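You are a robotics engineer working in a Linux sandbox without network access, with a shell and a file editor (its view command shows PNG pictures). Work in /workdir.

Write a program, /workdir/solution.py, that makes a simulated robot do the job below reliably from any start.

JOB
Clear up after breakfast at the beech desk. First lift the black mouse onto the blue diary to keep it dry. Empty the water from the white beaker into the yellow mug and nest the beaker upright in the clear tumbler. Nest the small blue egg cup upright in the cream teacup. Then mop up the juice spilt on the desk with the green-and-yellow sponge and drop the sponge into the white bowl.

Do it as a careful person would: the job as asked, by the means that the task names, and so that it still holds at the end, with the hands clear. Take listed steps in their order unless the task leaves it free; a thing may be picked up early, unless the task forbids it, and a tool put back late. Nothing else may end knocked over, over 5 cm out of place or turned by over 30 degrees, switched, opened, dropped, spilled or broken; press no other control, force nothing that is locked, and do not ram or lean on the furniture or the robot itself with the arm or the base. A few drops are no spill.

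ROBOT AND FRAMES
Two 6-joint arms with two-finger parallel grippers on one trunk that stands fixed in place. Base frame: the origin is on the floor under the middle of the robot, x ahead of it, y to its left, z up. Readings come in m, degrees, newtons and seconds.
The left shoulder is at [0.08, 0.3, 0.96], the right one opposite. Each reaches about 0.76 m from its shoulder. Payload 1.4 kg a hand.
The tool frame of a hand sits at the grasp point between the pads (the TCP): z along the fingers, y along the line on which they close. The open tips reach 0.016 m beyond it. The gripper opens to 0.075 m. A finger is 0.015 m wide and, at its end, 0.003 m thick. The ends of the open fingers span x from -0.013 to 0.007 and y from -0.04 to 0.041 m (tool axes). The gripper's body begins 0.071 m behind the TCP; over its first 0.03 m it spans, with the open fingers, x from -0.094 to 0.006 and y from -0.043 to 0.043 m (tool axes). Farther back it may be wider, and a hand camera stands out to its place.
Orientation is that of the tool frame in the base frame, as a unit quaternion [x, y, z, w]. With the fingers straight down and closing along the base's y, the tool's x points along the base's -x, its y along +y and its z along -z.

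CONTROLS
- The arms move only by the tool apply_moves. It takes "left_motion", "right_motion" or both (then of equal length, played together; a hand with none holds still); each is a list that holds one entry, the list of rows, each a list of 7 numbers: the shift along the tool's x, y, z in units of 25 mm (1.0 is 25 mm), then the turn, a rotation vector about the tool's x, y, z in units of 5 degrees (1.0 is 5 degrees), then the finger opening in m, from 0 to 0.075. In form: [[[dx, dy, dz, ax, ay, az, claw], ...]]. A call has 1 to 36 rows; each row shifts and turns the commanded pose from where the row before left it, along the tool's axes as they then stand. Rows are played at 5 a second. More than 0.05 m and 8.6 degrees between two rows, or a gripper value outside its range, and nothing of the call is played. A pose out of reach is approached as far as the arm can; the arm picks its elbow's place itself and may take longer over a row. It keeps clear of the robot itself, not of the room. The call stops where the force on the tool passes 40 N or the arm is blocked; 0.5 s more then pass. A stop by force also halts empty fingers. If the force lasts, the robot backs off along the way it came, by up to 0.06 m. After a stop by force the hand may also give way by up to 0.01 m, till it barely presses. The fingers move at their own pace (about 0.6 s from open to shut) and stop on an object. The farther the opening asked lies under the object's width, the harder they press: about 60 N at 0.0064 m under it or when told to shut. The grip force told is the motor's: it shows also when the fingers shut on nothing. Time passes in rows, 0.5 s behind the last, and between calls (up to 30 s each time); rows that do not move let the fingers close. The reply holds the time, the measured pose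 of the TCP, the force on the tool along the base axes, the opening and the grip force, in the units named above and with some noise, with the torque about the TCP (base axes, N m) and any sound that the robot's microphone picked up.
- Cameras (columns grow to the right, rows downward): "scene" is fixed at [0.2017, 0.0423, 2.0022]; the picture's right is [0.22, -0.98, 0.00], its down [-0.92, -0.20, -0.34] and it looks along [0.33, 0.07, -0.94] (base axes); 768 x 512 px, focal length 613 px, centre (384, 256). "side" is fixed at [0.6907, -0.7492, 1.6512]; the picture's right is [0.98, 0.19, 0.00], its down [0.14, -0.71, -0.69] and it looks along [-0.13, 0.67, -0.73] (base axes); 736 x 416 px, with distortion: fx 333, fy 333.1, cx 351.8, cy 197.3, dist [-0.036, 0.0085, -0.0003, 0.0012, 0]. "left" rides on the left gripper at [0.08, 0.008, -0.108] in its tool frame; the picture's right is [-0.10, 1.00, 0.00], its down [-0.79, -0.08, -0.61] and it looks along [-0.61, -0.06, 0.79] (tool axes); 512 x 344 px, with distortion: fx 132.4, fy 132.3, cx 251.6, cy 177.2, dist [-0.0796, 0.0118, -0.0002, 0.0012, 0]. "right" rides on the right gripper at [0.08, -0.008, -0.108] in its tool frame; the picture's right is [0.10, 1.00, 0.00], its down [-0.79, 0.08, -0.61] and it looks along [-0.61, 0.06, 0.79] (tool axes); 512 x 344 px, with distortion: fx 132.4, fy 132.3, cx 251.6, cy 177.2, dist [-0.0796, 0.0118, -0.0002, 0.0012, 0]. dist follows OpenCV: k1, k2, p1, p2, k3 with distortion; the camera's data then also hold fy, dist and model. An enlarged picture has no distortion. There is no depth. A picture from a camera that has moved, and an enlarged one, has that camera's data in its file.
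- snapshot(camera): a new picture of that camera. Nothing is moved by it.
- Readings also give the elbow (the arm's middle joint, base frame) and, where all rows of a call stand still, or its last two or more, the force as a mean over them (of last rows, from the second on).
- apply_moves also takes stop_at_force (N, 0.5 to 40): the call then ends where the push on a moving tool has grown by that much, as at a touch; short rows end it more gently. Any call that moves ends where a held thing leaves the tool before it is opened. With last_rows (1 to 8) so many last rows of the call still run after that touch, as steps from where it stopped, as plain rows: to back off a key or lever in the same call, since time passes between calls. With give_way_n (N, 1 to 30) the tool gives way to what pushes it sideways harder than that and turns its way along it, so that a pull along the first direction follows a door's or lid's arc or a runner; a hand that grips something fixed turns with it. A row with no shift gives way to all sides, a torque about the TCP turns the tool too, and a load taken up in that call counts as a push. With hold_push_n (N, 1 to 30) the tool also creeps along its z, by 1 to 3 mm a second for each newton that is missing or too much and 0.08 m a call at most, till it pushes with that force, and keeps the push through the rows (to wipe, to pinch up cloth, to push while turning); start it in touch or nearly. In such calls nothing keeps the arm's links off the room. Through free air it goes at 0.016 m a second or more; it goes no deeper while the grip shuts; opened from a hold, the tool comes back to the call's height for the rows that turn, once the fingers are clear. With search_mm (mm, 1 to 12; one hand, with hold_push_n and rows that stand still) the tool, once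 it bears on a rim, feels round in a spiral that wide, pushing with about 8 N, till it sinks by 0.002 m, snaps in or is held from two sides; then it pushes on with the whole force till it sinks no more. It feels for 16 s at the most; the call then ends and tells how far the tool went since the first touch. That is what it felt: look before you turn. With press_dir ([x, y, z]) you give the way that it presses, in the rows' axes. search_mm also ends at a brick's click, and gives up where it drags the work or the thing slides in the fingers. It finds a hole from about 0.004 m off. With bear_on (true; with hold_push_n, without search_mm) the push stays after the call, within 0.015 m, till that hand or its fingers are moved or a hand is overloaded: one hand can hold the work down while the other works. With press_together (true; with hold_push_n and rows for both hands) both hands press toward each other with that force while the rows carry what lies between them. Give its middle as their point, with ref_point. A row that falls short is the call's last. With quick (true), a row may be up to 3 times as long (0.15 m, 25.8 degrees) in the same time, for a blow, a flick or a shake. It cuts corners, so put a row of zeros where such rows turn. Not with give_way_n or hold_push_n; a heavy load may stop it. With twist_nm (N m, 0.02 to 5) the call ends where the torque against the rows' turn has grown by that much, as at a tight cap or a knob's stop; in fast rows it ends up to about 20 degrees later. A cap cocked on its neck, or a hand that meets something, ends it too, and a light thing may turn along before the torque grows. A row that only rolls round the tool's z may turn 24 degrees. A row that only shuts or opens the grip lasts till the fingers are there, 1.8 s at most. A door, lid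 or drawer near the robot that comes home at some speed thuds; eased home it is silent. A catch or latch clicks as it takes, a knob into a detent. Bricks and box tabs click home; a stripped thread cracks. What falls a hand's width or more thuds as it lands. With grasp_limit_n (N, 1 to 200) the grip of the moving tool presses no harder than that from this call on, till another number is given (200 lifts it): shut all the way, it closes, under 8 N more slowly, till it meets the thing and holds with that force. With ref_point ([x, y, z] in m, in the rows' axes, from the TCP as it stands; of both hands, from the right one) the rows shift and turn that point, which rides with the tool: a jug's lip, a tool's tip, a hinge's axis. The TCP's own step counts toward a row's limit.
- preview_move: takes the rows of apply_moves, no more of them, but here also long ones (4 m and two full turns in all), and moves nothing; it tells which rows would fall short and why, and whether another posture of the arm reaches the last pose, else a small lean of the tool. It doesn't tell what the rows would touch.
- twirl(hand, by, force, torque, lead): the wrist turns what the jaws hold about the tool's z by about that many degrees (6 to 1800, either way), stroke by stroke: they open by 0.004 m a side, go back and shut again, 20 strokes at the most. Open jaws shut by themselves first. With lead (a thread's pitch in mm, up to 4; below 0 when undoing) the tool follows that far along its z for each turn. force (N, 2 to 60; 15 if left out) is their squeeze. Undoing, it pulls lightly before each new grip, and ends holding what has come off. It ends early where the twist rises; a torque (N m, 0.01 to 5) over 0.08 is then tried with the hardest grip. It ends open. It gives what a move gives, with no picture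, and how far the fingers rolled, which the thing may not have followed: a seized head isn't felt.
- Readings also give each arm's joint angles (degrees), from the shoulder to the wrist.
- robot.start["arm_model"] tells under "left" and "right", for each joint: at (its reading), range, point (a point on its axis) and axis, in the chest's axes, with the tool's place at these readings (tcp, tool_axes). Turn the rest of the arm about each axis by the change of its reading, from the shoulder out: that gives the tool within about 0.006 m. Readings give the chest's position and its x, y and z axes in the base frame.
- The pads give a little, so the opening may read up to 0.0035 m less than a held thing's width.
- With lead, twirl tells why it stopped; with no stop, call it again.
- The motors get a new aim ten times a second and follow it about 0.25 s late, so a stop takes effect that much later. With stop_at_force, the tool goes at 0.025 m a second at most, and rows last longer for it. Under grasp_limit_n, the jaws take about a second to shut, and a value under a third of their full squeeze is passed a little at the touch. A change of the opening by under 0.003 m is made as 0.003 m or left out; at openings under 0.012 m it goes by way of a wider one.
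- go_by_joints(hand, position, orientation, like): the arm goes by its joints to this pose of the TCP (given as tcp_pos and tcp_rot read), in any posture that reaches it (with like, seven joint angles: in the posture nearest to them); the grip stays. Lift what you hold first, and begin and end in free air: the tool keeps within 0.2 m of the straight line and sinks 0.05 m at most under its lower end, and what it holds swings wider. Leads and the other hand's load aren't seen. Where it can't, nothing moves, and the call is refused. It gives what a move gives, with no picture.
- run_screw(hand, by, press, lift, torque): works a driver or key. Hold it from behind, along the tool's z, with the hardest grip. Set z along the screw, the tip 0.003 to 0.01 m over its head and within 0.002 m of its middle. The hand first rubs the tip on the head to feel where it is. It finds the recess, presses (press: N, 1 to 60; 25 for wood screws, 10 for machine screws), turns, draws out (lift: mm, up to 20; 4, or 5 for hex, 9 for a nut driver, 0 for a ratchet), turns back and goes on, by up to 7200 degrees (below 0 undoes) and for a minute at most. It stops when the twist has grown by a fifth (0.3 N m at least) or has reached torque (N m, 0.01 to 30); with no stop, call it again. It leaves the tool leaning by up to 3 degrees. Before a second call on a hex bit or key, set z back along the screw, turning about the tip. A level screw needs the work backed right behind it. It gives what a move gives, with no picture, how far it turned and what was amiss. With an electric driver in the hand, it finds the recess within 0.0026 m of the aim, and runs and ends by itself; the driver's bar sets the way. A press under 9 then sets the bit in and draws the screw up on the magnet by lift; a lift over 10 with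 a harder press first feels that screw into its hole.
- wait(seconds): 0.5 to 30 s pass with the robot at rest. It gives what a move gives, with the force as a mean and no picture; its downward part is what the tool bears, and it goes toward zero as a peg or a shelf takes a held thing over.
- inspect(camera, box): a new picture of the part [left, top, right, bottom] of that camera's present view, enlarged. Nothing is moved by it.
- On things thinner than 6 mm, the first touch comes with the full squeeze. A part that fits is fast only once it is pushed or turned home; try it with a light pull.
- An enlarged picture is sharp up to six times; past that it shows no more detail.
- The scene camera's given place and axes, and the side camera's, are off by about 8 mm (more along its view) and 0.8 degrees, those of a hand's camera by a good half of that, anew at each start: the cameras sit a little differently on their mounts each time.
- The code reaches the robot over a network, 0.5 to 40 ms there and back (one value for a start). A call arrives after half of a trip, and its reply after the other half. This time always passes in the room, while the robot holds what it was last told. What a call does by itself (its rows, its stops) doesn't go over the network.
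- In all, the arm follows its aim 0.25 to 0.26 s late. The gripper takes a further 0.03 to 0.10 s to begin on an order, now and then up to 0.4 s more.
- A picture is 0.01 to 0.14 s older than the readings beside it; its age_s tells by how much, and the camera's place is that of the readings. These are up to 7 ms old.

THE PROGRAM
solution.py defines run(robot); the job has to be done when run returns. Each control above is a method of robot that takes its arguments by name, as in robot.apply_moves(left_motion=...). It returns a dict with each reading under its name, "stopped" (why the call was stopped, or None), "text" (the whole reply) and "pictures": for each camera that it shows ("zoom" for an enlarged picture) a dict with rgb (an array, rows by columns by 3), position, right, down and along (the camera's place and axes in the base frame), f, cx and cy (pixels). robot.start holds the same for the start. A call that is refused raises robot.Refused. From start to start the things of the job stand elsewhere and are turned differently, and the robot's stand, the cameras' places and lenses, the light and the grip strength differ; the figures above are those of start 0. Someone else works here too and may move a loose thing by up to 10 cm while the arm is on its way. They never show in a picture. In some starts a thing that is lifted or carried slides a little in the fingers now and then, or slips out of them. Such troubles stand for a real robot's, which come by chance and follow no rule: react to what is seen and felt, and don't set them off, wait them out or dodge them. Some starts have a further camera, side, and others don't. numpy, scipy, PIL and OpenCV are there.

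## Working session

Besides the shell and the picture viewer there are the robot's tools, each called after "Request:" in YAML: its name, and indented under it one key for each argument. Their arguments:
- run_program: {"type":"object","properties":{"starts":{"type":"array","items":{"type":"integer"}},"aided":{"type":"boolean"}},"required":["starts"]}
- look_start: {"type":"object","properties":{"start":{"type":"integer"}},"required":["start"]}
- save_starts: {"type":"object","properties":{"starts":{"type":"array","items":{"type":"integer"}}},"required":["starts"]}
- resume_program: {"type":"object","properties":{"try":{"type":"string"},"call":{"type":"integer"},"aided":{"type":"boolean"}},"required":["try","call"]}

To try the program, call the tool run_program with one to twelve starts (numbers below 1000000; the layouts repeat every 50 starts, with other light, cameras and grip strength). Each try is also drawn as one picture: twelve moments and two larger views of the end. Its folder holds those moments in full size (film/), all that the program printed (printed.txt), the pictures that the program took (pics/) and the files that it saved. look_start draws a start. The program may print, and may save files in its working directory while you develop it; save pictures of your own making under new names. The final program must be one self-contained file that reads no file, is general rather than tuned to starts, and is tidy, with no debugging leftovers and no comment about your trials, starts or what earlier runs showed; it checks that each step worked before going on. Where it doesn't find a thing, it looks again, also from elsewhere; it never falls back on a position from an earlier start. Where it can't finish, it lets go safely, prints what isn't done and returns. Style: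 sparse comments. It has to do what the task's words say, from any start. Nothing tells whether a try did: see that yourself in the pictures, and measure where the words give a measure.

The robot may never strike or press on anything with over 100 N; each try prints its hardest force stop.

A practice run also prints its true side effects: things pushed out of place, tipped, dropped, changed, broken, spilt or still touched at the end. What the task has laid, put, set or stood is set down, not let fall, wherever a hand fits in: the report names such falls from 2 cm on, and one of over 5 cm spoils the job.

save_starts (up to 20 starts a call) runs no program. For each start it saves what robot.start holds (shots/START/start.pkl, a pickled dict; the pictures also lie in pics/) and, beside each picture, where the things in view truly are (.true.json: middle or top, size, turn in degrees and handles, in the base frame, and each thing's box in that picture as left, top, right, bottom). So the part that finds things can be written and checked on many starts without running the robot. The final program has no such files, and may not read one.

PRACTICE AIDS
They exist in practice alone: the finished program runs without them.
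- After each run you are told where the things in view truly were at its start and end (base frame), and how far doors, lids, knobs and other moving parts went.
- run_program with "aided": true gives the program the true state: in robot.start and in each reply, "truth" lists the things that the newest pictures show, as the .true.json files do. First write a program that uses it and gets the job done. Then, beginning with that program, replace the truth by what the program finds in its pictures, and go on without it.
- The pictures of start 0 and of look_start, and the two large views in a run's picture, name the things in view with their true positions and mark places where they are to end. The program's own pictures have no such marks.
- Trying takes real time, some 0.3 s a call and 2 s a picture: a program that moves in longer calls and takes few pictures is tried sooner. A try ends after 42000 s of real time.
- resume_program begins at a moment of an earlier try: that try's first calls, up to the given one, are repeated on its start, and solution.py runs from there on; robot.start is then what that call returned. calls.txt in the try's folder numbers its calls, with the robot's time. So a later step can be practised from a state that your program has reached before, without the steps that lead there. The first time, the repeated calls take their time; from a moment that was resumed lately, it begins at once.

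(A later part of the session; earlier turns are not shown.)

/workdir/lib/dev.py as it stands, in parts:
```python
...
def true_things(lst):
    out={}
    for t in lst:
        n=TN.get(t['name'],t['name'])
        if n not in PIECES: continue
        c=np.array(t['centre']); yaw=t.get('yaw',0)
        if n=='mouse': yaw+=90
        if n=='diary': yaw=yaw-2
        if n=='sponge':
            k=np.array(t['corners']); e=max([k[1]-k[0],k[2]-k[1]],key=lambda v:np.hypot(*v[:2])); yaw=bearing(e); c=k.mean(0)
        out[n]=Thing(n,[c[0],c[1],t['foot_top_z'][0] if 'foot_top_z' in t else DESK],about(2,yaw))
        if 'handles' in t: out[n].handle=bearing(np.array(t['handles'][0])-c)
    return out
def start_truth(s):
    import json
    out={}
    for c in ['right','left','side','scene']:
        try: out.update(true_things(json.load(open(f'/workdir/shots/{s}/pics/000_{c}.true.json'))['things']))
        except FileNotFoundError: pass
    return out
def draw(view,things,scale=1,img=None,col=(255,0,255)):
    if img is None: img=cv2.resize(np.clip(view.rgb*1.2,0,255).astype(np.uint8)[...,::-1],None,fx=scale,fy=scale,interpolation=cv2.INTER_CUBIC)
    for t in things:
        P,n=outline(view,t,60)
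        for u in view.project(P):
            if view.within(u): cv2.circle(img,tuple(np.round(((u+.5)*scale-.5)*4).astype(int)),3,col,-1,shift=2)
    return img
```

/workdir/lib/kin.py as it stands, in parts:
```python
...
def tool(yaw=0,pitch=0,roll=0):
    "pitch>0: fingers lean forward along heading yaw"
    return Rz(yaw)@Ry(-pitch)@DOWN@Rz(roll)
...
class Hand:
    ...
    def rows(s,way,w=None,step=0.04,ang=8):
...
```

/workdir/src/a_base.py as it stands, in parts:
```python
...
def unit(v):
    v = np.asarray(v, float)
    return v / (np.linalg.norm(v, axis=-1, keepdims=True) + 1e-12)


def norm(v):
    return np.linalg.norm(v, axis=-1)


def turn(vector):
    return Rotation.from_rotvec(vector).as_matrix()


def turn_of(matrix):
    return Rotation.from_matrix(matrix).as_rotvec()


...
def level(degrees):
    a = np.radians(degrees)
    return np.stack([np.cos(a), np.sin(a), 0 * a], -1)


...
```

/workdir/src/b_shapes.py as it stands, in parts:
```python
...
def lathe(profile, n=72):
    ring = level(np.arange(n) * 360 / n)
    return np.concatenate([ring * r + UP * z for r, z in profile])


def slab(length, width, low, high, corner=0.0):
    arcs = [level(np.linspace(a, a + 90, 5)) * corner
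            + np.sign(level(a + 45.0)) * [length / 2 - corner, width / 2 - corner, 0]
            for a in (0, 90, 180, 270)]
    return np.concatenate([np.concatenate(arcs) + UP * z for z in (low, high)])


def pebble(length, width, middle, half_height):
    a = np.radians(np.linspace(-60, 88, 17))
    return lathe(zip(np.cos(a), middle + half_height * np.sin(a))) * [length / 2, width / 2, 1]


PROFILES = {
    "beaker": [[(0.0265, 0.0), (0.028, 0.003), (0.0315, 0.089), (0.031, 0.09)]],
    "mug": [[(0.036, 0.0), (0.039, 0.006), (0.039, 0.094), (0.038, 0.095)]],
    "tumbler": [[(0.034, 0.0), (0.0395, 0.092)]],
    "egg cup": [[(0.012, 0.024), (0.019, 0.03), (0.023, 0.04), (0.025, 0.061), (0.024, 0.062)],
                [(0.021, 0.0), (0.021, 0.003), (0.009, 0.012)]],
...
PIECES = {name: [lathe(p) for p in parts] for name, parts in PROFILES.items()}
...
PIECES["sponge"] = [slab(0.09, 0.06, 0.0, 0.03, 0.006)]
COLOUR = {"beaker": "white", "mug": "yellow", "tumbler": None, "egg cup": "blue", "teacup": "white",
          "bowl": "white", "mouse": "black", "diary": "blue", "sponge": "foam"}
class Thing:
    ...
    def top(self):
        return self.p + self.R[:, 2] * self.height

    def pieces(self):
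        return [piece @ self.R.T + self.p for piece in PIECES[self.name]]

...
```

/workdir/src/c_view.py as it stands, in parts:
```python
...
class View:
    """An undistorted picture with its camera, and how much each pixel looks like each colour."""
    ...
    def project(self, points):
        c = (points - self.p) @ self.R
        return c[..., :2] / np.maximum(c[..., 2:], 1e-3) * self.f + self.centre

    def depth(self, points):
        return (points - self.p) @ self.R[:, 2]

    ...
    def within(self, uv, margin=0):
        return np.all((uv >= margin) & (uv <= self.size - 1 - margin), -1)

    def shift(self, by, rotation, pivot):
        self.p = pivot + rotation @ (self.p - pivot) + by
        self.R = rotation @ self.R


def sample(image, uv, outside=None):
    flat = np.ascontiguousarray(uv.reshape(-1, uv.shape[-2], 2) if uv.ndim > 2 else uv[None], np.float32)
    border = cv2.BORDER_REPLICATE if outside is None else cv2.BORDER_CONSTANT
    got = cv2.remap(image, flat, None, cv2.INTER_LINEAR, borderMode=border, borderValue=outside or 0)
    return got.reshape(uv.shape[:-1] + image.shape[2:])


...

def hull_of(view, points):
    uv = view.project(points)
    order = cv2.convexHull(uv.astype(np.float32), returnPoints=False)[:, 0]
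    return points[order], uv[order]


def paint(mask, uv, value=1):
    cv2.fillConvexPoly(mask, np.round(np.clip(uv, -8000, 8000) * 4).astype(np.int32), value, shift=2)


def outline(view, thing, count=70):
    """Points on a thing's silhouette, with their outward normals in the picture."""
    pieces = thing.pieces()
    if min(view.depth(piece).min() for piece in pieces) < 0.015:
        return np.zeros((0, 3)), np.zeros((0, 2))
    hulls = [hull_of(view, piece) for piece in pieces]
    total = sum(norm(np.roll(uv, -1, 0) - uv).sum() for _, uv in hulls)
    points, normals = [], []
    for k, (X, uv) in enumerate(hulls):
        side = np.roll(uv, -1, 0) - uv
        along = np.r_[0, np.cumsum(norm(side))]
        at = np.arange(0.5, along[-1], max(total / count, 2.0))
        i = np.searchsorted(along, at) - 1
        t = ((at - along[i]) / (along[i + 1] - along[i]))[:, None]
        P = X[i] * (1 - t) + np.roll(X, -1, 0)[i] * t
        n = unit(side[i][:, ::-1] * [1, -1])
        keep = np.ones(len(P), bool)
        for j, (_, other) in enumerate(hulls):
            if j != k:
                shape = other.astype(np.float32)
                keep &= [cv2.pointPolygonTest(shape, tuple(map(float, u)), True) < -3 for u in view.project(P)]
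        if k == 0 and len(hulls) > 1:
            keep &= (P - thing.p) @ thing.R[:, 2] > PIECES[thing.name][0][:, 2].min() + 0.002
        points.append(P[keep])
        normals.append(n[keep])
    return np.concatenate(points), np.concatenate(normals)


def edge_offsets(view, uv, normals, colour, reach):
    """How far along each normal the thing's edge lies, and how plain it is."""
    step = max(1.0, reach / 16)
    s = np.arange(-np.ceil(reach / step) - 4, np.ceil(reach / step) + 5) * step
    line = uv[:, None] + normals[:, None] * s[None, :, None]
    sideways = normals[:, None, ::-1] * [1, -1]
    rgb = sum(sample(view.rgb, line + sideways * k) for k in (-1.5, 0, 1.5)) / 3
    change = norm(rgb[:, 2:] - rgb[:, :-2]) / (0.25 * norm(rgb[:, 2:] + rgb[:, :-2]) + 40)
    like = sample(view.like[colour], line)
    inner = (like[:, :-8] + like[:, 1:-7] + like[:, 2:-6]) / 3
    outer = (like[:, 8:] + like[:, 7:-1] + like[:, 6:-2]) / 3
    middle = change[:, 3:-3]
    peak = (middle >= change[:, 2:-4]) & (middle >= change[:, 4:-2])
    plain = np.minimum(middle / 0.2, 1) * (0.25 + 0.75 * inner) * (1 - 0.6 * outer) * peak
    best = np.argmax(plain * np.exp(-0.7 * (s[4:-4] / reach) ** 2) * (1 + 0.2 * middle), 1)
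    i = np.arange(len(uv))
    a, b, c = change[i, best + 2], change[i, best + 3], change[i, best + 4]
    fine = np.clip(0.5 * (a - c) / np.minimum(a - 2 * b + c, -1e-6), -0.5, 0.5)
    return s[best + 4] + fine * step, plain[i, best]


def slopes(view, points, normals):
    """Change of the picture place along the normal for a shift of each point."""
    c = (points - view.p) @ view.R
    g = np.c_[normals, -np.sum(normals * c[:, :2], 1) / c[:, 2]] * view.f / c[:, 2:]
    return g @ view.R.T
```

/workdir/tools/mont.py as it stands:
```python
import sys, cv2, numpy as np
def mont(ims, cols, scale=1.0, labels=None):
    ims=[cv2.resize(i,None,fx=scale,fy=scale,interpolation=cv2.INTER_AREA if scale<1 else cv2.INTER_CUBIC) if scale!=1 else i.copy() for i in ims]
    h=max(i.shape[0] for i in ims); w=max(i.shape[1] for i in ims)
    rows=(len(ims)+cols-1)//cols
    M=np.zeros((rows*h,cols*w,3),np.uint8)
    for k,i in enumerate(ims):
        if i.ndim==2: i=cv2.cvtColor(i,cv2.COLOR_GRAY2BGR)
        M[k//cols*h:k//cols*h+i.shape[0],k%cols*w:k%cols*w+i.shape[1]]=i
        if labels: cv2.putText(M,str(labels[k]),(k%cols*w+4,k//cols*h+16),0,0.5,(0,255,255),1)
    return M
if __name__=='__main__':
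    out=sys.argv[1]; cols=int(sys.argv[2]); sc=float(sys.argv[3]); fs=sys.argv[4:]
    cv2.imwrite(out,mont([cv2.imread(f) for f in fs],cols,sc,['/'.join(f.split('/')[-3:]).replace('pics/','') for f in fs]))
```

View /workdir/view/a.png

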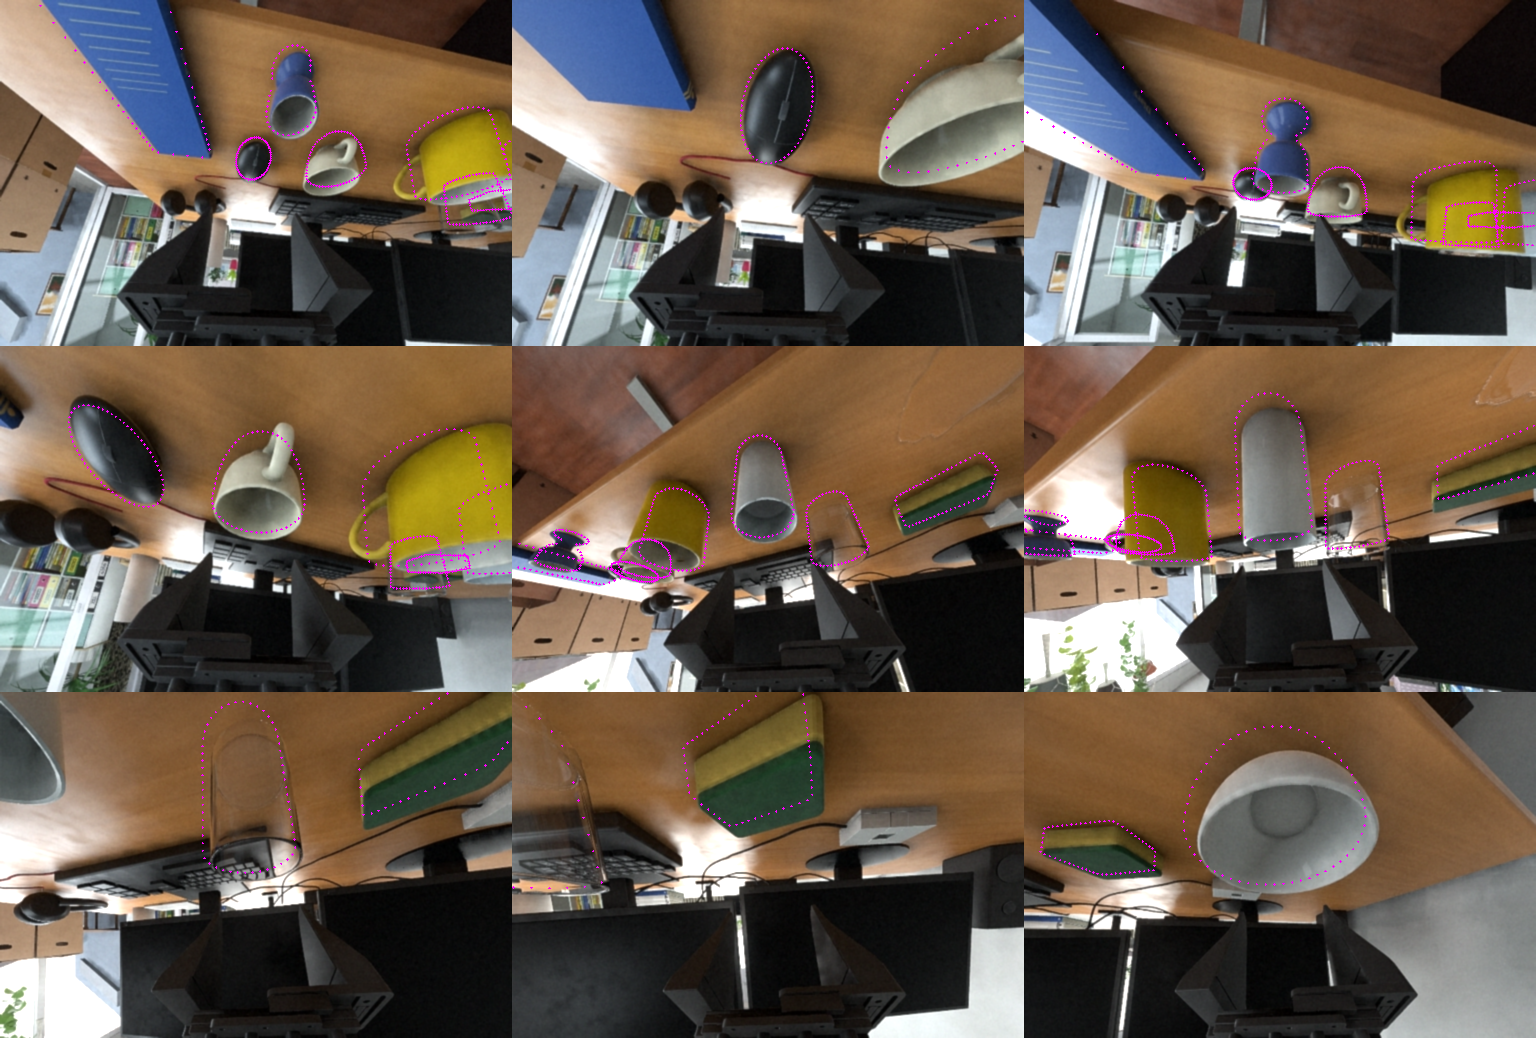

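```bash
cd /workdir; python3 - <<'E'
s=open('src/c_view.py').read()
a=s.index('def hull_of'); 
s=s[:a]+'''def hull_of(view, points):
    points = points[view.depth(points) > 0.01]
    if len(points) < 6:
        return None
    uv = view.project(points)
    order = cv2.convexHull(uv.astype(np.float32), returnPoints=False)[:, 0]
    return (points[order], uv[order]) if len(order) > 2 else None


def paint(view, mask, points):
    hull = hull_of(view, points)
    if hull:
        cv2.fillConvexPoly(mask, np.round(np.clip(hull[1], -8000, 8000) * 4).astype(np.int32), 1, shift=2)


def outline(view, thing, spacing=5.0):
    """Points on a thing's silhouette within the picture, with their outward normals there."""
    hulls = [h for h in (hull_of(view, piece) for piece in thing.pieces()) if h]
    points, normals = [np.zeros((0, 3))], [np.zeros((0, 2))]
    for k, (X, uv) in enumerate(hulls):
        side = np.roll(uv, -1, 0) - uv
        along = np.r_[0, np.cumsum(norm(side))]
        at = np.arange(0.5, along[-1], max(along[-1] / 600, spacing))
        i = np.searchsorted(along, at) - 1
        t = (at - along[i]) / (along[i + 1] - along[i])
        A, B = X[i], np.roll(X, -1, 0)[i]
        t = (t * view.depth(A) / (t * view.depth(A) + (1 - t) * view.depth(B)))[:, None]
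        P = A * (1 - t) + B * t
        keep = view.within(view.project(P), 4) & (view.depth(P) > 0.03)
        if len(hulls) == 2:
            other = hulls[1 - k][1].astype(np.float32)
            keep &= np.array([cv2.pointPolygonTest(other, tuple(u), True) < -3 for u in view.project(P).tolist()], bool)
            height = (P - thing.p) @ thing.R[:, 2]
            keep &= np.abs(height - 0.02) > 0.0095
        points.append(P[keep])
        normals.append(unit(side[i][keep][:, ::-1] * [1, -1]))
    return np.concatenate(points), np.concatenate(normals)


def clear_outlines(view, things, spacing=5.0):
    """The outlines without what nearer things or the robot hide."""
    mask = view.hidden.copy()
    found = {}
    for thing in sorted(things, key=lambda t: norm((t.p + t.top) / 2 - view.p)):
        P, n = outline(view, thing, spacing)
        if len(P):
            uv = view.project(P)
            free = sample(mask, np.stack([uv - 3 * n, uv + 4 * n])).max(0) < 0.5
            if free.sum() > 7:
                found[thing.name] = P[free], n[free]
        if thing.name != "tumbler":
            for piece in thing.pieces():
                paint(view, mask, piece)
    return found


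'''+s[s.index('def edge_offsets'):]+'''

def tumbler_lines(view, thing, spacing=5.0):
    """Points on the glass's dark rim, with their normals in the picture."""
    ring = level(np.arange(0, 360, 4.0))
    P = thing.top + ring * TUMBLER_RIM - UP * 0.0008
    uv = view.project(P)
    n = unit((view.project(P + np.cross(UP, ring) * 0.001) - uv)[:, ::-1] * [1, -1])
    keep = view.within(uv, 4) & (view.depth(P) > 0.03)
    if keep.any():
        keep &= sample(view.hidden, uv) < 0.5
    return P[keep], n[keep]


def line_offsets(view, uv, normals, width, reach):
    """How far along each normal a thin line lies, dark or glinting, and how plain it is."""
    half = int(np.clip(round(0.5 * width + 1.5), 2, 8))
    s = np.arange(-np.ceil(reach) - half - 1, np.ceil(reach) + half + 2)
    line = uv[:, None] + normals[:, None] * s[None, :, None]
    sideways = normals[:, None, ::-1] * [1, -1]
    rgb = sum(sample(view.rgb, line + sideways * k) for k in (-1.5, 0, 1.5)) / 3
    before, here, after = rgb[:, :-2 * half], rgb[:, half:-half], rgb[:, 2 * half:]
    ridge = np.sum((here - before) * (here - after), -1)
    ridge = np.sqrt(np.maximum(ridge, 0)) / (0.25 * norm(before + after) + 40)
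    ridge = cv2.GaussianBlur(ridge, (5, 1), 0.3 * half)
    peak = (ridge[:, 1:-1] >= ridge[:, :-2]) & (ridge[:, 1:-1] >= ridge[:, 2:])
    at = s[half + 1:-half - 1]
    best = np.argmax(ridge[:, 1:-1] * peak * np.exp(-0.7 * (at / reach) ** 2), 1)
    i = np.arange(len(uv))
    a, b, c = ridge[i, best], ridge[i, best + 1], ridge[i, best + 2]
    fine = np.clip(0.5 * (a - c) / np.minimum(a - 2 * b + c, -1e-6), -0.5, 0.5)
    return at[best] + fine, np.minimum(b / 0.2, 1) * peak[i, best]


def measure(view, things, reach):
    """For each thing in sight: outline points, their slopes, edge offsets and plainness."""
    found = {}
    for name, (P, n) in clear_outlines(view, things).items():
        if name != "tumbler":
            found[name] = (P, slopes(view, P, n), *edge_offsets(view, view.project(P), n, COLOUR[name], reach))
    for thing in things:
        if thing.name == "tumbler" and view.p[2] > thing.top[2] + 0.3 * norm((view.p - thing.p)[:2]):
            P, n = tumbler_lines(view, thing)
            if len(P) > 7:
                width = 0.0025 * view.f / view.depth(thing.top)
                found[thing.name] = (P, slopes(view, P, n), *line_offsets(view, view.project(P), n, width, reach))
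    return found


def fit(view, things, loose, camera=None, pivot=None, reaches=(14, 10, 7, 5, 4, 3, 3)):
    """Moves the view and the things till the outlines lie on the edges.

    loose gives, by name, how far a thing may shift and turn (six spreads); camera is the covariance of
    the view's shift and turn about pivot. Returns each thing's share of matched outline and the
    covariance that is left for the view.
    """
    free = [t for t in things if t.name in loose]
    size = 6 + 6 * len(free)
    prior = np.zeros((size, size))
    prior[:6, :6] = np.eye(6) * 1e12 if camera is None else np.linalg.inv(camera)
    for k, thing in enumerate(free):
        block = slice(6 + 6 * k, 12 + 6 * k)
        prior[block, block] = np.diag(1 / (np.array(loose[thing.name]) + 1e-6) ** 2)
    pivot = view.p.copy() if pivot is None else np.array(pivot)
    gone, normal, share = np.zeros(size), prior, {}
    for reach in reaches:
        blocks = []
        for name, (P, g, offset, plain) in measure(view, things, reach).items():
            J = np.zeros((len(P), size))
            J[:, :6] = -np.c_[g, np.cross(P - pivot, g)]
            for k, thing in enumerate(free):
                if thing.name == name:
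                    J[:, 6 + 6 * k:12 + 6 * k] = np.c_[g, np.cross(P - thing.p, g)]
            spread = np.hypot(0.7, 0.0005 * norm(g))
            blocks.append((name, J, offset, plain, spread))
        step, share = np.zeros(size), {}
        for soften in (1.0, 0.6, 0.4, 0.3):
            normal, pull = prior.copy(), -prior @ gone
            for name, J, offset, plain, spread in blocks:
                miss = offset - J @ step
                trust = plain / (1 + (miss / np.maximum(soften * reach * 0.6, 1.3 * spread)) ** 2) ** 2
                w = trust * min(1, 25 / len(J)) / np.maximum(spread, 0.15 * reach) ** 2
                normal += J.T @ (J * w[:, None])
                pull += J.T @ (w * offset)
                share[name] = (float(np.mean((np.abs(miss) < 2 * spread) & (plain > 0.2))), len(J))
            step = np.linalg.solve(normal, pull)
        gone += step
        view.shift(step[:3], turn(step[3:6]), pivot)
        pivot = pivot + step[:3]
        for k, thing in enumerate(free):
            thing.p = thing.p + step[6 + 6 * k:9 + 6 * k]
            thing.R = turn(step[9 + 6 * k:12 + 6 * k]) @ thing.R
    return share, np.linalg.inv(normal)[:6, :6]
'''
open('src/c_view.py','w').write(s)
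s=open('src/b_shapes.py').read()
s=s.replace('''    return np.concatenate([np.concatenate(arcs) + UP * z for z in (low, high)])''','''    edge = np.concatenate([np.r_[arc, np.linspace(arc[-1], after[0], 12)[1:-1]]
                           for arc, after in zip(arcs, arcs[1:] + arcs[:1])])
    return np.concatenate([edge + UP * z for z in (low, high)])''')
s=s.replace('COLOUR = {','TUMBLER_RIM = 0.0385\nCOLOUR = {')
open('src/b_shapes.py','w').write(s)
s=open('lib/dev.py').read().replace('outline(view,t,60)','outline(view,t)')
open('lib/dev.py','w').write(s)
E
cat > /tmp/shape.py <<'E'
import sys; sys.path.insert(0,'lib'); import dev; from dev import *
data=[]
for s in (0,4,7):
    log=pickle.load(open(f'runs/005_start{s}/log.pkl','rb'))
    for e in log:
        if 'cam' not in e and e['tag'] not in('r3','lroll'): data.append((s,e,View(e['pic'])))
cam=np.diag(np.r_[[0.008]*3,[0.05]*3]**2)
for n in PROFILES: PROFILES[n]=[np.array(p) for p in PROFILES[n]]
def dens(p,k):
    return np.array(p)
ms=np.array([0.112,0.066,0.02,0.02]); 
for it in range(8):
    H={n:[] for n in PROFILES}; other={'mouse':[],'sponge':[],'diary':[]}
    for s,e,v in data:
        T=start_truth(s); tcp=np.array(e['r'][e['hand']+'_tcp_pos'])
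        loose={n:[5e-4,5e-4,0,0,0,0.01] for n in T}; loose['sponge']=[2e-3,2e-3,0,0,0,0.03];loose['diary']=[1e-3,1e-3,0,0,0,0.03]
        sh,_=fit(v,list(T.values()),loose,cam,tcp,(22,18,14,10,7,5,4,3) if it<2 else (5,4,3))
        for n,(P,g,o,pl) in measure(v,list(T.values()),8 if it<4 else 4).items():
            t=T[n]; L=(P-t.p)@t.R; gl=g@t.R; sp=np.hypot(0.7,0.0005*norm(g)); w=pl/(1+(o/(3 if it<4 else 1.5))**2)**2/sp**2*(norm(g)>700)
            if n in other: other[n].append((L,gl,o,w)); continue
            if n=='tumbler': continue
            pr=np.concatenate(PROFILES[n]); J=np.zeros((len(P),2*len(pr))); r=norm(L[:,:2]); rad=np.sum(gl[:,:2]*unit(L[:,:2]),1)
            order=np.argsort(pr[:,1])
            for k in range(len(pr)):
                b=np.interp(L[:,2],pr[order,1],np.eye(len(pr))[k][order]); J[:,2*k]=b*rad; J[:,2*k+1]=b*gl[:,2]
            H[n].append((J,o,w))
    for n,l in H.items():
        if not l: continue
        J,o,w=[np.concatenate(x) for x in zip(*l)]; pr=np.concatenate(PROFILES[n])
        pri=np.tile([1/0.0007**2,1/1e-5**2],len(pr))
        d=np.linalg.solve(J.T@(J*w[:,None])*0.2+np.diag(pri),J.T@(w*o)*0.2).reshape(-1,2); k=0
        for p in PROFILES[n]: p+=d[k:k+len(p)]; k+=len(p)
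        PIECES[n]=[lathe(p) for p in PROFILES[n]]
    L,gl,o,w=[np.concatenate(x) for x in zip(*other['mouse'])]
    J=np.c_[gl[:,0]*L[:,0]/ms[0],gl[:,1]*L[:,1]/ms[1],gl[:,2],gl[:,2]*(L[:,2]-ms[2])/ms[3]]
    ms+=np.linalg.solve(J.T@(J*w[:,None])+np.eye(4)*1e5,J.T@(w*o)); PIECES['mouse']=[pebble(*ms)]
for n,p in PROFILES.items(): print(n,[np.round(q,4).tolist() for q in p])
print(ms*1000)
for n,dim in (('sponge',(0.09,0.06,0.03)),('diary',(0.21,0.1,0.02))):
    L,gl,o,w=[np.concatenate(x) for x in zip(*other[n])]; J=gl*L/dim; print(n,1000*(dim+np.linalg.solve(J.T@(J*w[:,None]),J.T@(w*o))))
for s,e,v in data:
    v0=View(e['pic']); tcp=np.array(e['r'][e['hand']+'_tcp_pos']); E=v.R@v0.R.T
    if s!=4: print(s,e['hand'][0],e['tag'][:8].ljust(8),'dp',np.round((v.p+E@(tcp-v0.p)-tcp)*1000,1),'rot',np.round(np.degrees(turn_of(E)),1))
cv2.imwrite('view/a.png',mont([draw(v,start_truth(s).values()) for s,e,v in [data[i] for i in (2,3,5,6,8,9,11,12,13)]],3))
E
python3 /tmp/shape.py
```

```text
beaker [[[0.0279, -0.0], [0.028, 0.003], [0.0324, 0.089], [0.0312, 0.09]]]
mug [[[0.0364, 0.0], [0.0395, 0.006], [0.0392, 0.094], [0.0387, 0.095]]]
tumbler [[[0.034, 0.0], [0.0395, 0.092]]]
egg cup [[[0.012, 0.024], [0.0184, 0.03], [0.0227, 0.04], [0.0247, 0.061], [0.0243, 0.062]], [[0.0207, -0.0], [0.0199, 0.003], [0.0094, 0.012]]]
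teacup [[[0.0216, 0.0], [0.0302, 0.012], [0.0395, 0.028], [0.042, 0.045], [0.0437, 0.061], [0.0438, 0.062]]]
bowl [[[0.0359, -0.0], [0.0532, 0.016], [0.0656, 0.035], [0.0728, 0.052], [0.075, 0.067], [0.0738, 0.068]]]
[112.382  65.228  19.56   19.803]
sponge [90.171 60.289 30.032]
diary [209.955  99.201  20.135]
0 l l0       dp [  1.4 -13.8  -8. ] rot [0.3 1.6 2.7]
0 r r0       dp [-6.2  6.  -3. ] rot [-1.4  0.5  0.9]
0 r r1       dp [ 2.2  1.  -2.2] rot [-1.7  1.7  1.6]
0 r computer dp [-7.5  0.6 -0.5] rot [-1.9 -1.1  3. ]
0 r egg cup  dp [ 4.3  0.2 -3.6] rot [-1.1  1.8  1.8]
0 r egg cup  dp [ 4.2  0.  -5.6] rot [-2.   0.1 -2. ]
0 r teacup   dp [ 3.  -3.  -5.7] rot [-1.3 -1.2  1.6]
0 r r0b      dp [-6.3  5.5 -3.2] rot [-1.5  0.5  0.8]
0 l tape wat dp [-0.8 -2.3 -7.6] rot [0.1 1.2 1.2]
0 l tape wat dp [ -9.   -1.6 -13.9] rot [-1.3 -6.2  2.5]
0 l mug      dp [  7.1   2.9 -15.7] rot [-0.1  2.3  0. ]
0 l tumbler  dp [  0.5  -4.  -10. ] rot [-0.9  2.4  0.1]
0 l sponge   dp [  6.8  -6.2 -15. ] rot [-1.3  1.4  0.8]
0 l cereal b dp [  2.   -7.7 -11.8] rot [-1.7  1.1  1.6]
0 l l0b      dp [  0.7 -12.8  -8.4] rot [0.1 1.4 2.4]
7 l l0       dp [-11.4   0.1   5.7] rot [ 3.3 -2.5 -3.2]
7 r r0       dp [-11.6   9.5  -6.2] rot [ 0.8 -0.4 -2.3]
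7 r r1       dp [-11.    7.2  -8.7] rot [ 0.9 -1.1 -1.3]
7 r computer dp [-1.6  1.2 -6. ] rot [ 1.5  0.7 -1.3]
7 r egg cup  dp [-3.7  2.5 -7.9] rot [ 1.3  0.3 -1.4]
7 r egg cup  dp [-1.8  0.9 -9.9] rot [ 1.2  1.2 -0.9]
7 r teacup   dp [  3.3 -11.6  -9.3] rot [2.8 0.8 2. ]
7 r r0b      dp [-10.9   9.7  -6.5] rot [ 0.7 -0.6 -2.3]
7 l tape wat dp [ 3.1 -1.8 21.5] rot [ 1.8 -6.4 -2.7]
7 l tape wat dp [-11.2   3.   -4.2] rot [ 3.8 -2.4 -0.6]
7 l mug      dp [-13.1  -2.2 -20.8] rot [-3.2 -2.9  3.7]
7 l tumbler  dp [-7.8  1.8  5.2] rot [1.9 5.5 1.3]
7 l sponge   dp [-3.2 -4.1 -2. ] rot [ 3.3 -1.4 -0.9]
7 l cereal b dp [-13.4  -6.5  -0.2] rot [4.5 0.2 1.4]
7 l l0b      dp [-9.9  1.   6.1] rot [ 3.3 -2.6 -3. ]
```

View /workdir/view/a.png

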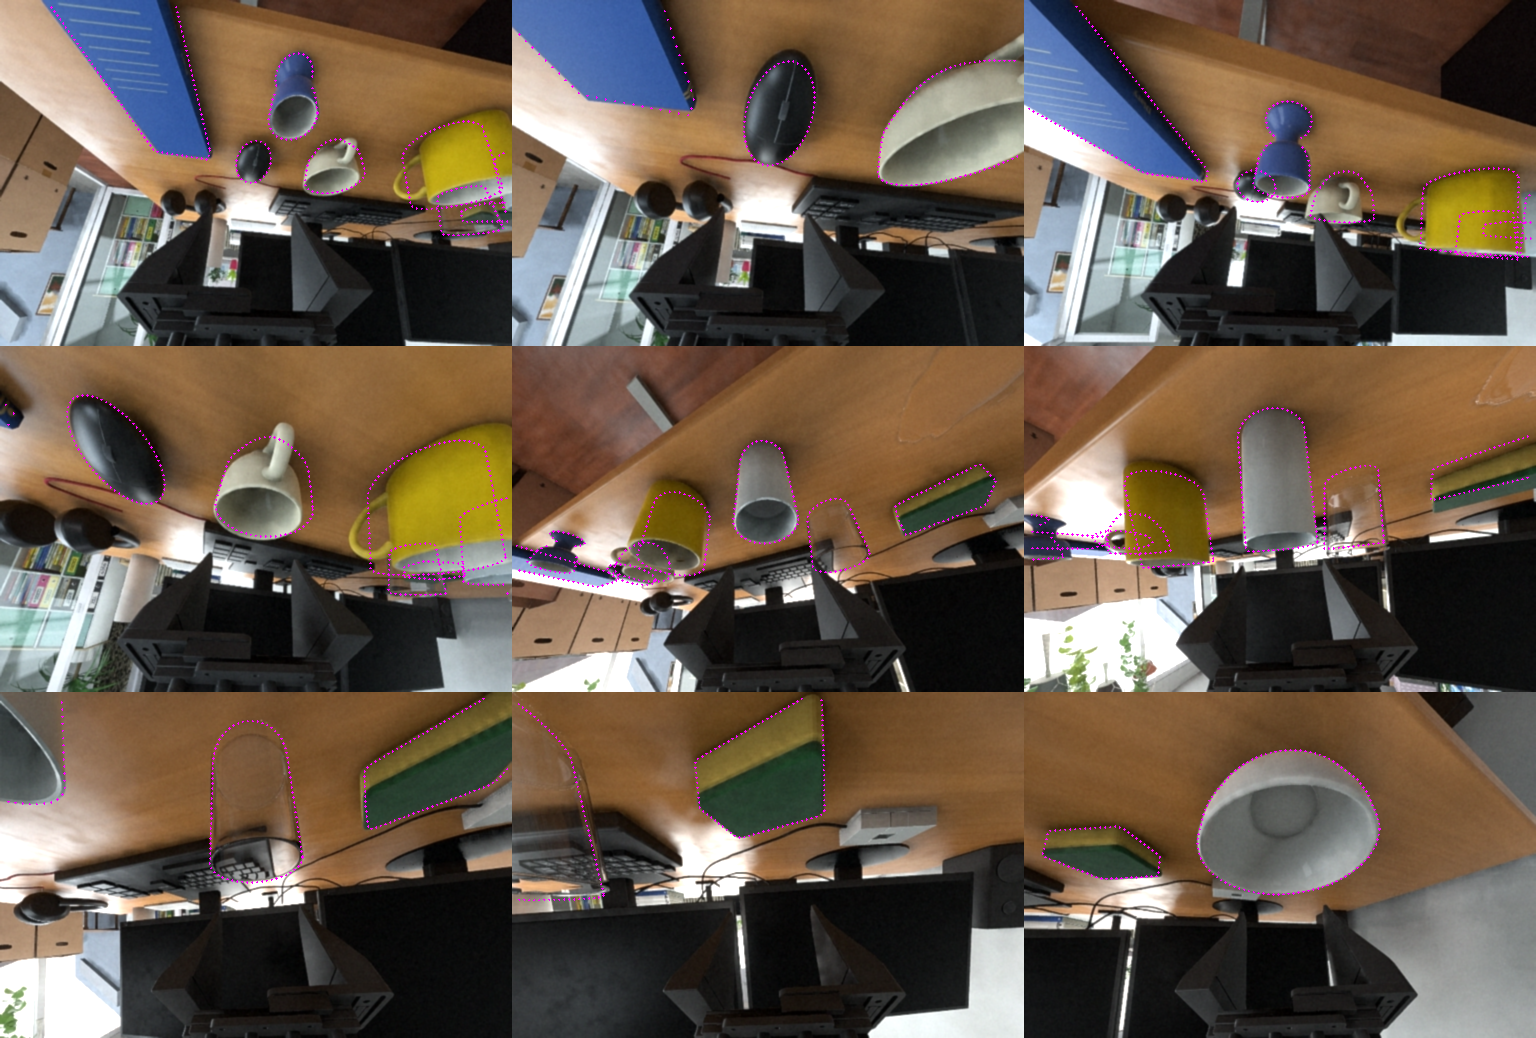

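```bash
cd /workdir; python3 - <<'E'
s=open('lib/dev.py').read()
s=s.replace("        if n=='diary'","        if n in('mug','teacup'): c=c-level(float(yaw))*{'mug':0.019,'teacup':0.0128}[n]\n        if n=='diary'")
open('lib/dev.py','w').write(s)
E
sed -i 's/if s!=4: print/if 1: print/' /tmp/shape.py; sed -i 's/for it in range(8)/for it in range(10)/' /tmp/shape.py;  python3 /tmp/shape.py
```

```text
beaker [[[0.0289, -0.0], [0.0272, 0.003], [0.0325, 0.089], [0.0317, 0.09]]]
mug [[[0.0353, 0.0], [0.0383, 0.006], [0.0398, 0.094], [0.0378, 0.095]]]
tumbler [[[0.034, 0.0], [0.0395, 0.092]]]
egg cup [[[0.012, 0.024], [0.0179, 0.03], [0.0228, 0.04], [0.0248, 0.061], [0.0245, 0.062]], [[0.0209, 0.0], [0.02, 0.003], [0.0093, 0.012]]]
teacup [[[0.0225, -0.0], [0.0308, 0.012], [0.0402, 0.028], [0.0424, 0.045], [0.0441, 0.061], [0.0423, 0.062]]]
bowl [[[0.036, -0.0], [0.053, 0.016], [0.0655, 0.035], [0.0728, 0.052], [0.075, 0.067], [0.0738, 0.068]]]
[112.022  64.701  19.952  18.541]
sponge [90.158 60.169 30.034]
diary [209.739  99.163  20.178]
0 l l0       dp [-1.5 -6.6 -6.3] rot [-0.3  1.6  1.5]
0 r r0       dp [ 2.1  1.2 -3. ] rot [-1.1  1.4  1.9]
0 r r1       dp [ 2.8  0.8 -2.4] rot [-1.7  1.7  1.6]
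0 r computer dp [ 4.2  0.8 -2.6] rot [-1.9  1.9  0.8]
0 r egg cup  dp [ 4.2 -0.5 -4. ] rot [-1.   1.8  2. ]
0 r egg cup  dp [ 3.2 -0.8 -2.6] rot [-1.9  1.9  1.3]
0 r teacup   dp [ 4.9  0.2 -3.3] rot [-2.1  1.5  1.5]
0 r r0b      dp [ 1.3  1.  -3.4] rot [-1.2  1.3  1.8]
0 l tape wat dp [-1.7 -2.2 -6.6] rot [0.2 1.5 1.3]
0 l tape wat dp [-12.2  -0.8 -12.6] rot [-1.1 -5.7  1.7]
0 l mug      dp [ -1.8  -1.4 -10.9] rot [0.6 1.2 1. ]
0 l tumbler  dp [  0.7  -4.  -10. ] rot [-0.8  2.5  0.1]
0 l sponge   dp [  6.8  -6.2 -15. ] rot [-1.3  1.4  0.8]
0 l cereal b dp [  2.1  -7.6 -11.8] rot [-1.7  1.1  1.6]
0 l l0b      dp [-2.1 -4.5 -6.3] rot [-0.7  1.4  1.1]
4 l l0       dp [7.8 0.  6.2] rot [-0.8 -5.2  0.6]
4 r r0       dp [ 2.   1.  -7.2] rot [-0.2  2.   2.1]
4 r r1       dp [ 3.4  0.5 -7.6] rot [-0.9  2.5  2. ]
4 r computer dp [ 2.2  1.5 -7.2] rot [-1.1  2.2  1.2]
4 r egg cup  dp [ 1.6  2.2 -5.7] rot [-0.1  2.2  1.9]
4 r egg cup  dp [ 3.8 -0.  -9.4] rot [-1.   2.4  1.8]
4 r teacup   dp [ 5.2 -3.2 -8.8] rot [-1.3  2.2  2.1]
4 r r0b      dp [ 2.4  0.4 -7.1] rot [-0.4  2.2  2. ]
4 l tape wat dp [ 3.  -2.8  2.5] rot [-5.3 -3.7  0.8]
4 l tape wat dp [-13.4   1.8  16.6] rot [-4.4 -8.4 -1.7]
4 l mug      dp [-3.5  5.1  1.8] rot [ -4.8 -10.   -4.4]
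4 l tumbler  dp [-6.7 -1.3  2.6] rot [-1.7 -3.2 -0.2]
4 l sponge   dp [-3.6  4.4 -3.7] rot [-0.8  1.1  3.7]
4 l cereal b dp [-0.6 10.6 14.7] rot [ 1.4 -5.1 -0.4]
4 l l0b      dp [8.  1.8 6.3] rot [-0.8 -5.2  0.7]
7 l l0       dp [-8.6 -3.8  3.8] rot [ 3.8 -2.3 -2.6]
7 r r0       dp [-9.1  7.1 -7.1] rot [ 1.2 -0.2 -2. ]
7 r r1       dp [-4.3  5.3 -7.5] rot [ 1.5  0.7 -1. ]
7 r computer dp [-1.   1.4 -6.5] rot [ 1.4  0.7 -1.3]
7 r egg cup  dp [-2.4  2.3 -8.3] rot [ 1.4  0.8 -1.3]
7 r egg cup  dp [ -1.    0.7 -10. ] rot [ 1.3  1.3 -0.9]
7 r teacup   dp [-0.5  1.5 -9.1] rot [ 1.4  0.5 -0.9]
7 r r0b      dp [-8.2  6.8 -7.7] rot [ 1.1 -0.4 -2. ]
7 l tape wat dp [-29.3  -1.1  11.9] rot [  1.  -14.8   1. ]
7 l tape wat dp [-12.2   3.6  -4.7] rot [ 3.7 -3.2 -0.3]
7 l mug      dp [-7.1  0.8  3.3] rot [ 2.8 -5.  -0.8]
7 l tumbler  dp [-7.7  1.7  5.2] rot [2.  5.6 1.6]
7 l sponge   dp [-3.2 -3.9 -2. ] rot [ 3.3 -1.4 -0.8]
7 l cereal b dp [-13.3  -6.5  -0.1] rot [4.5 0.2 1.6]
7 l l0b      dp [-6.8 -2.8  4.8] rot [ 3.9 -2.2 -2.5]
```

```bash
cd /workdir; cat > solution.py <<'E'
import sys; sys.path.insert(0,'/workdir/lib')
import numpy as np, time, os, pickle, cv2
from kin import *
def proj(p,X):
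    d=np.array(X)-p['position']; z=d@p['along']; return np.stack([d@p['right'],d@p['down']],-1)/z[...,None]*p['f']+[p['cx'],p['cy']]
def run(robot):
    t0=time.time()
    T={t['name']:np.array(t['centre']) for t in robot.start['truth']}
    L=Hand(robot,'left'); Rr=Hand(robot,'right'); log=[]
    def both(pl,Rl,pr,R2):
        a=L.rows([(pl,Rl)]); b=Rr.rows([(pr,R2)]); n=max(len(a),len(b)); z=[0.]*6+[0.075]
        L.r=Rr.r=robot.apply_moves(left_motion=[a+[z]*(n-len(a))],right_motion=[b+[z]*(n-len(b))])
    def keep(r): return {k:v for k,v in r.items() if k not in('truth','text')}
    def pic(H,tag,box=[60,0,450,262]):
        z=robot.inspect(camera=H.h,box=box); log.append(dict(tag=tag,hand=H.h,r=keep(H.r),pic=z['pictures']['zoom'],truth=z.get('truth')))
    def head(H,p): return np.degrees(np.arctan2(p[1]-(0.3 if H.h=='left' else -0.3),p[0]-0.06))
    both([0.3,0.3,0.96],tool(0,15),[0.3,-0.3,0.96],tool(0,15))
    z=robot.snapshot(camera='scene'); S=z['pictures']['scene']; log.append(dict(tag='scene',cam='scene',pic=S,r=keep(L.r),truth=z.get('truth')))
    for y in np.arange(-0.6,0.7,0.27):
        u=proj(S,[[x,y+d,0.8] for x in (0.46,0.78) for d in (0,0.27)]); lo=np.clip(u.min(0),0,[767,511]); hi=np.clip(u.max(0),0,[767,511])
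        z=robot.inspect(camera='scene',box=[int(v) for v in (*lo,*hi)]); log.append(dict(tag='tile',cam='scene',pic=z['pictures']['zoom']))
    both([0.44,0.33,0.93],tool(0,5),[0.44,-0.33,0.93],tool(0,5))
    for H in (L,Rr): pic(H,'fingers',[165,130,345,250]); pic(H,'near')
    def aim(H,n,dz,pit,dh=0,roll=0):
        p=T[n]+[0,0,dz]; return p,tool(head(H,p)+dh,pit,roll)
    plan=[(([0.53,0.22,1.0],tool(-10,30)),([0.53,-0.26,1.0],tool(5,30))),
          (aim(L,'tape water cup',0.11,62),aim(Rr,'computer mouse',0.12,50)),
          (aim(L,'tumbler',0.11,52),aim(Rr,'egg cup',0.1,45)),
          (aim(L,'sponge',0.14,62),aim(Rr,'teacup',0.11,52)),
          (([0.55,0.3,0.98],tool(0,30,80)),([0.57,-0.3,0.96],tool(0,30,-80))),
          (([0.55,0.15,1.0],tool(-15,60,-80)),([0.57,-0.3,0.96],tool(0,30,80)))]
    for k,(a,b) in enumerate(plan):
        both(*a,*b); pic(L,'p%d'%k); pic(Rr,'p%d'%k)
    pickle.dump((log,{k:v for k,v in robot.start.items() if k!='pictures'}),open('log.pkl','wb')); print(time.time()-t0)
E
```

```text
(no output)
```

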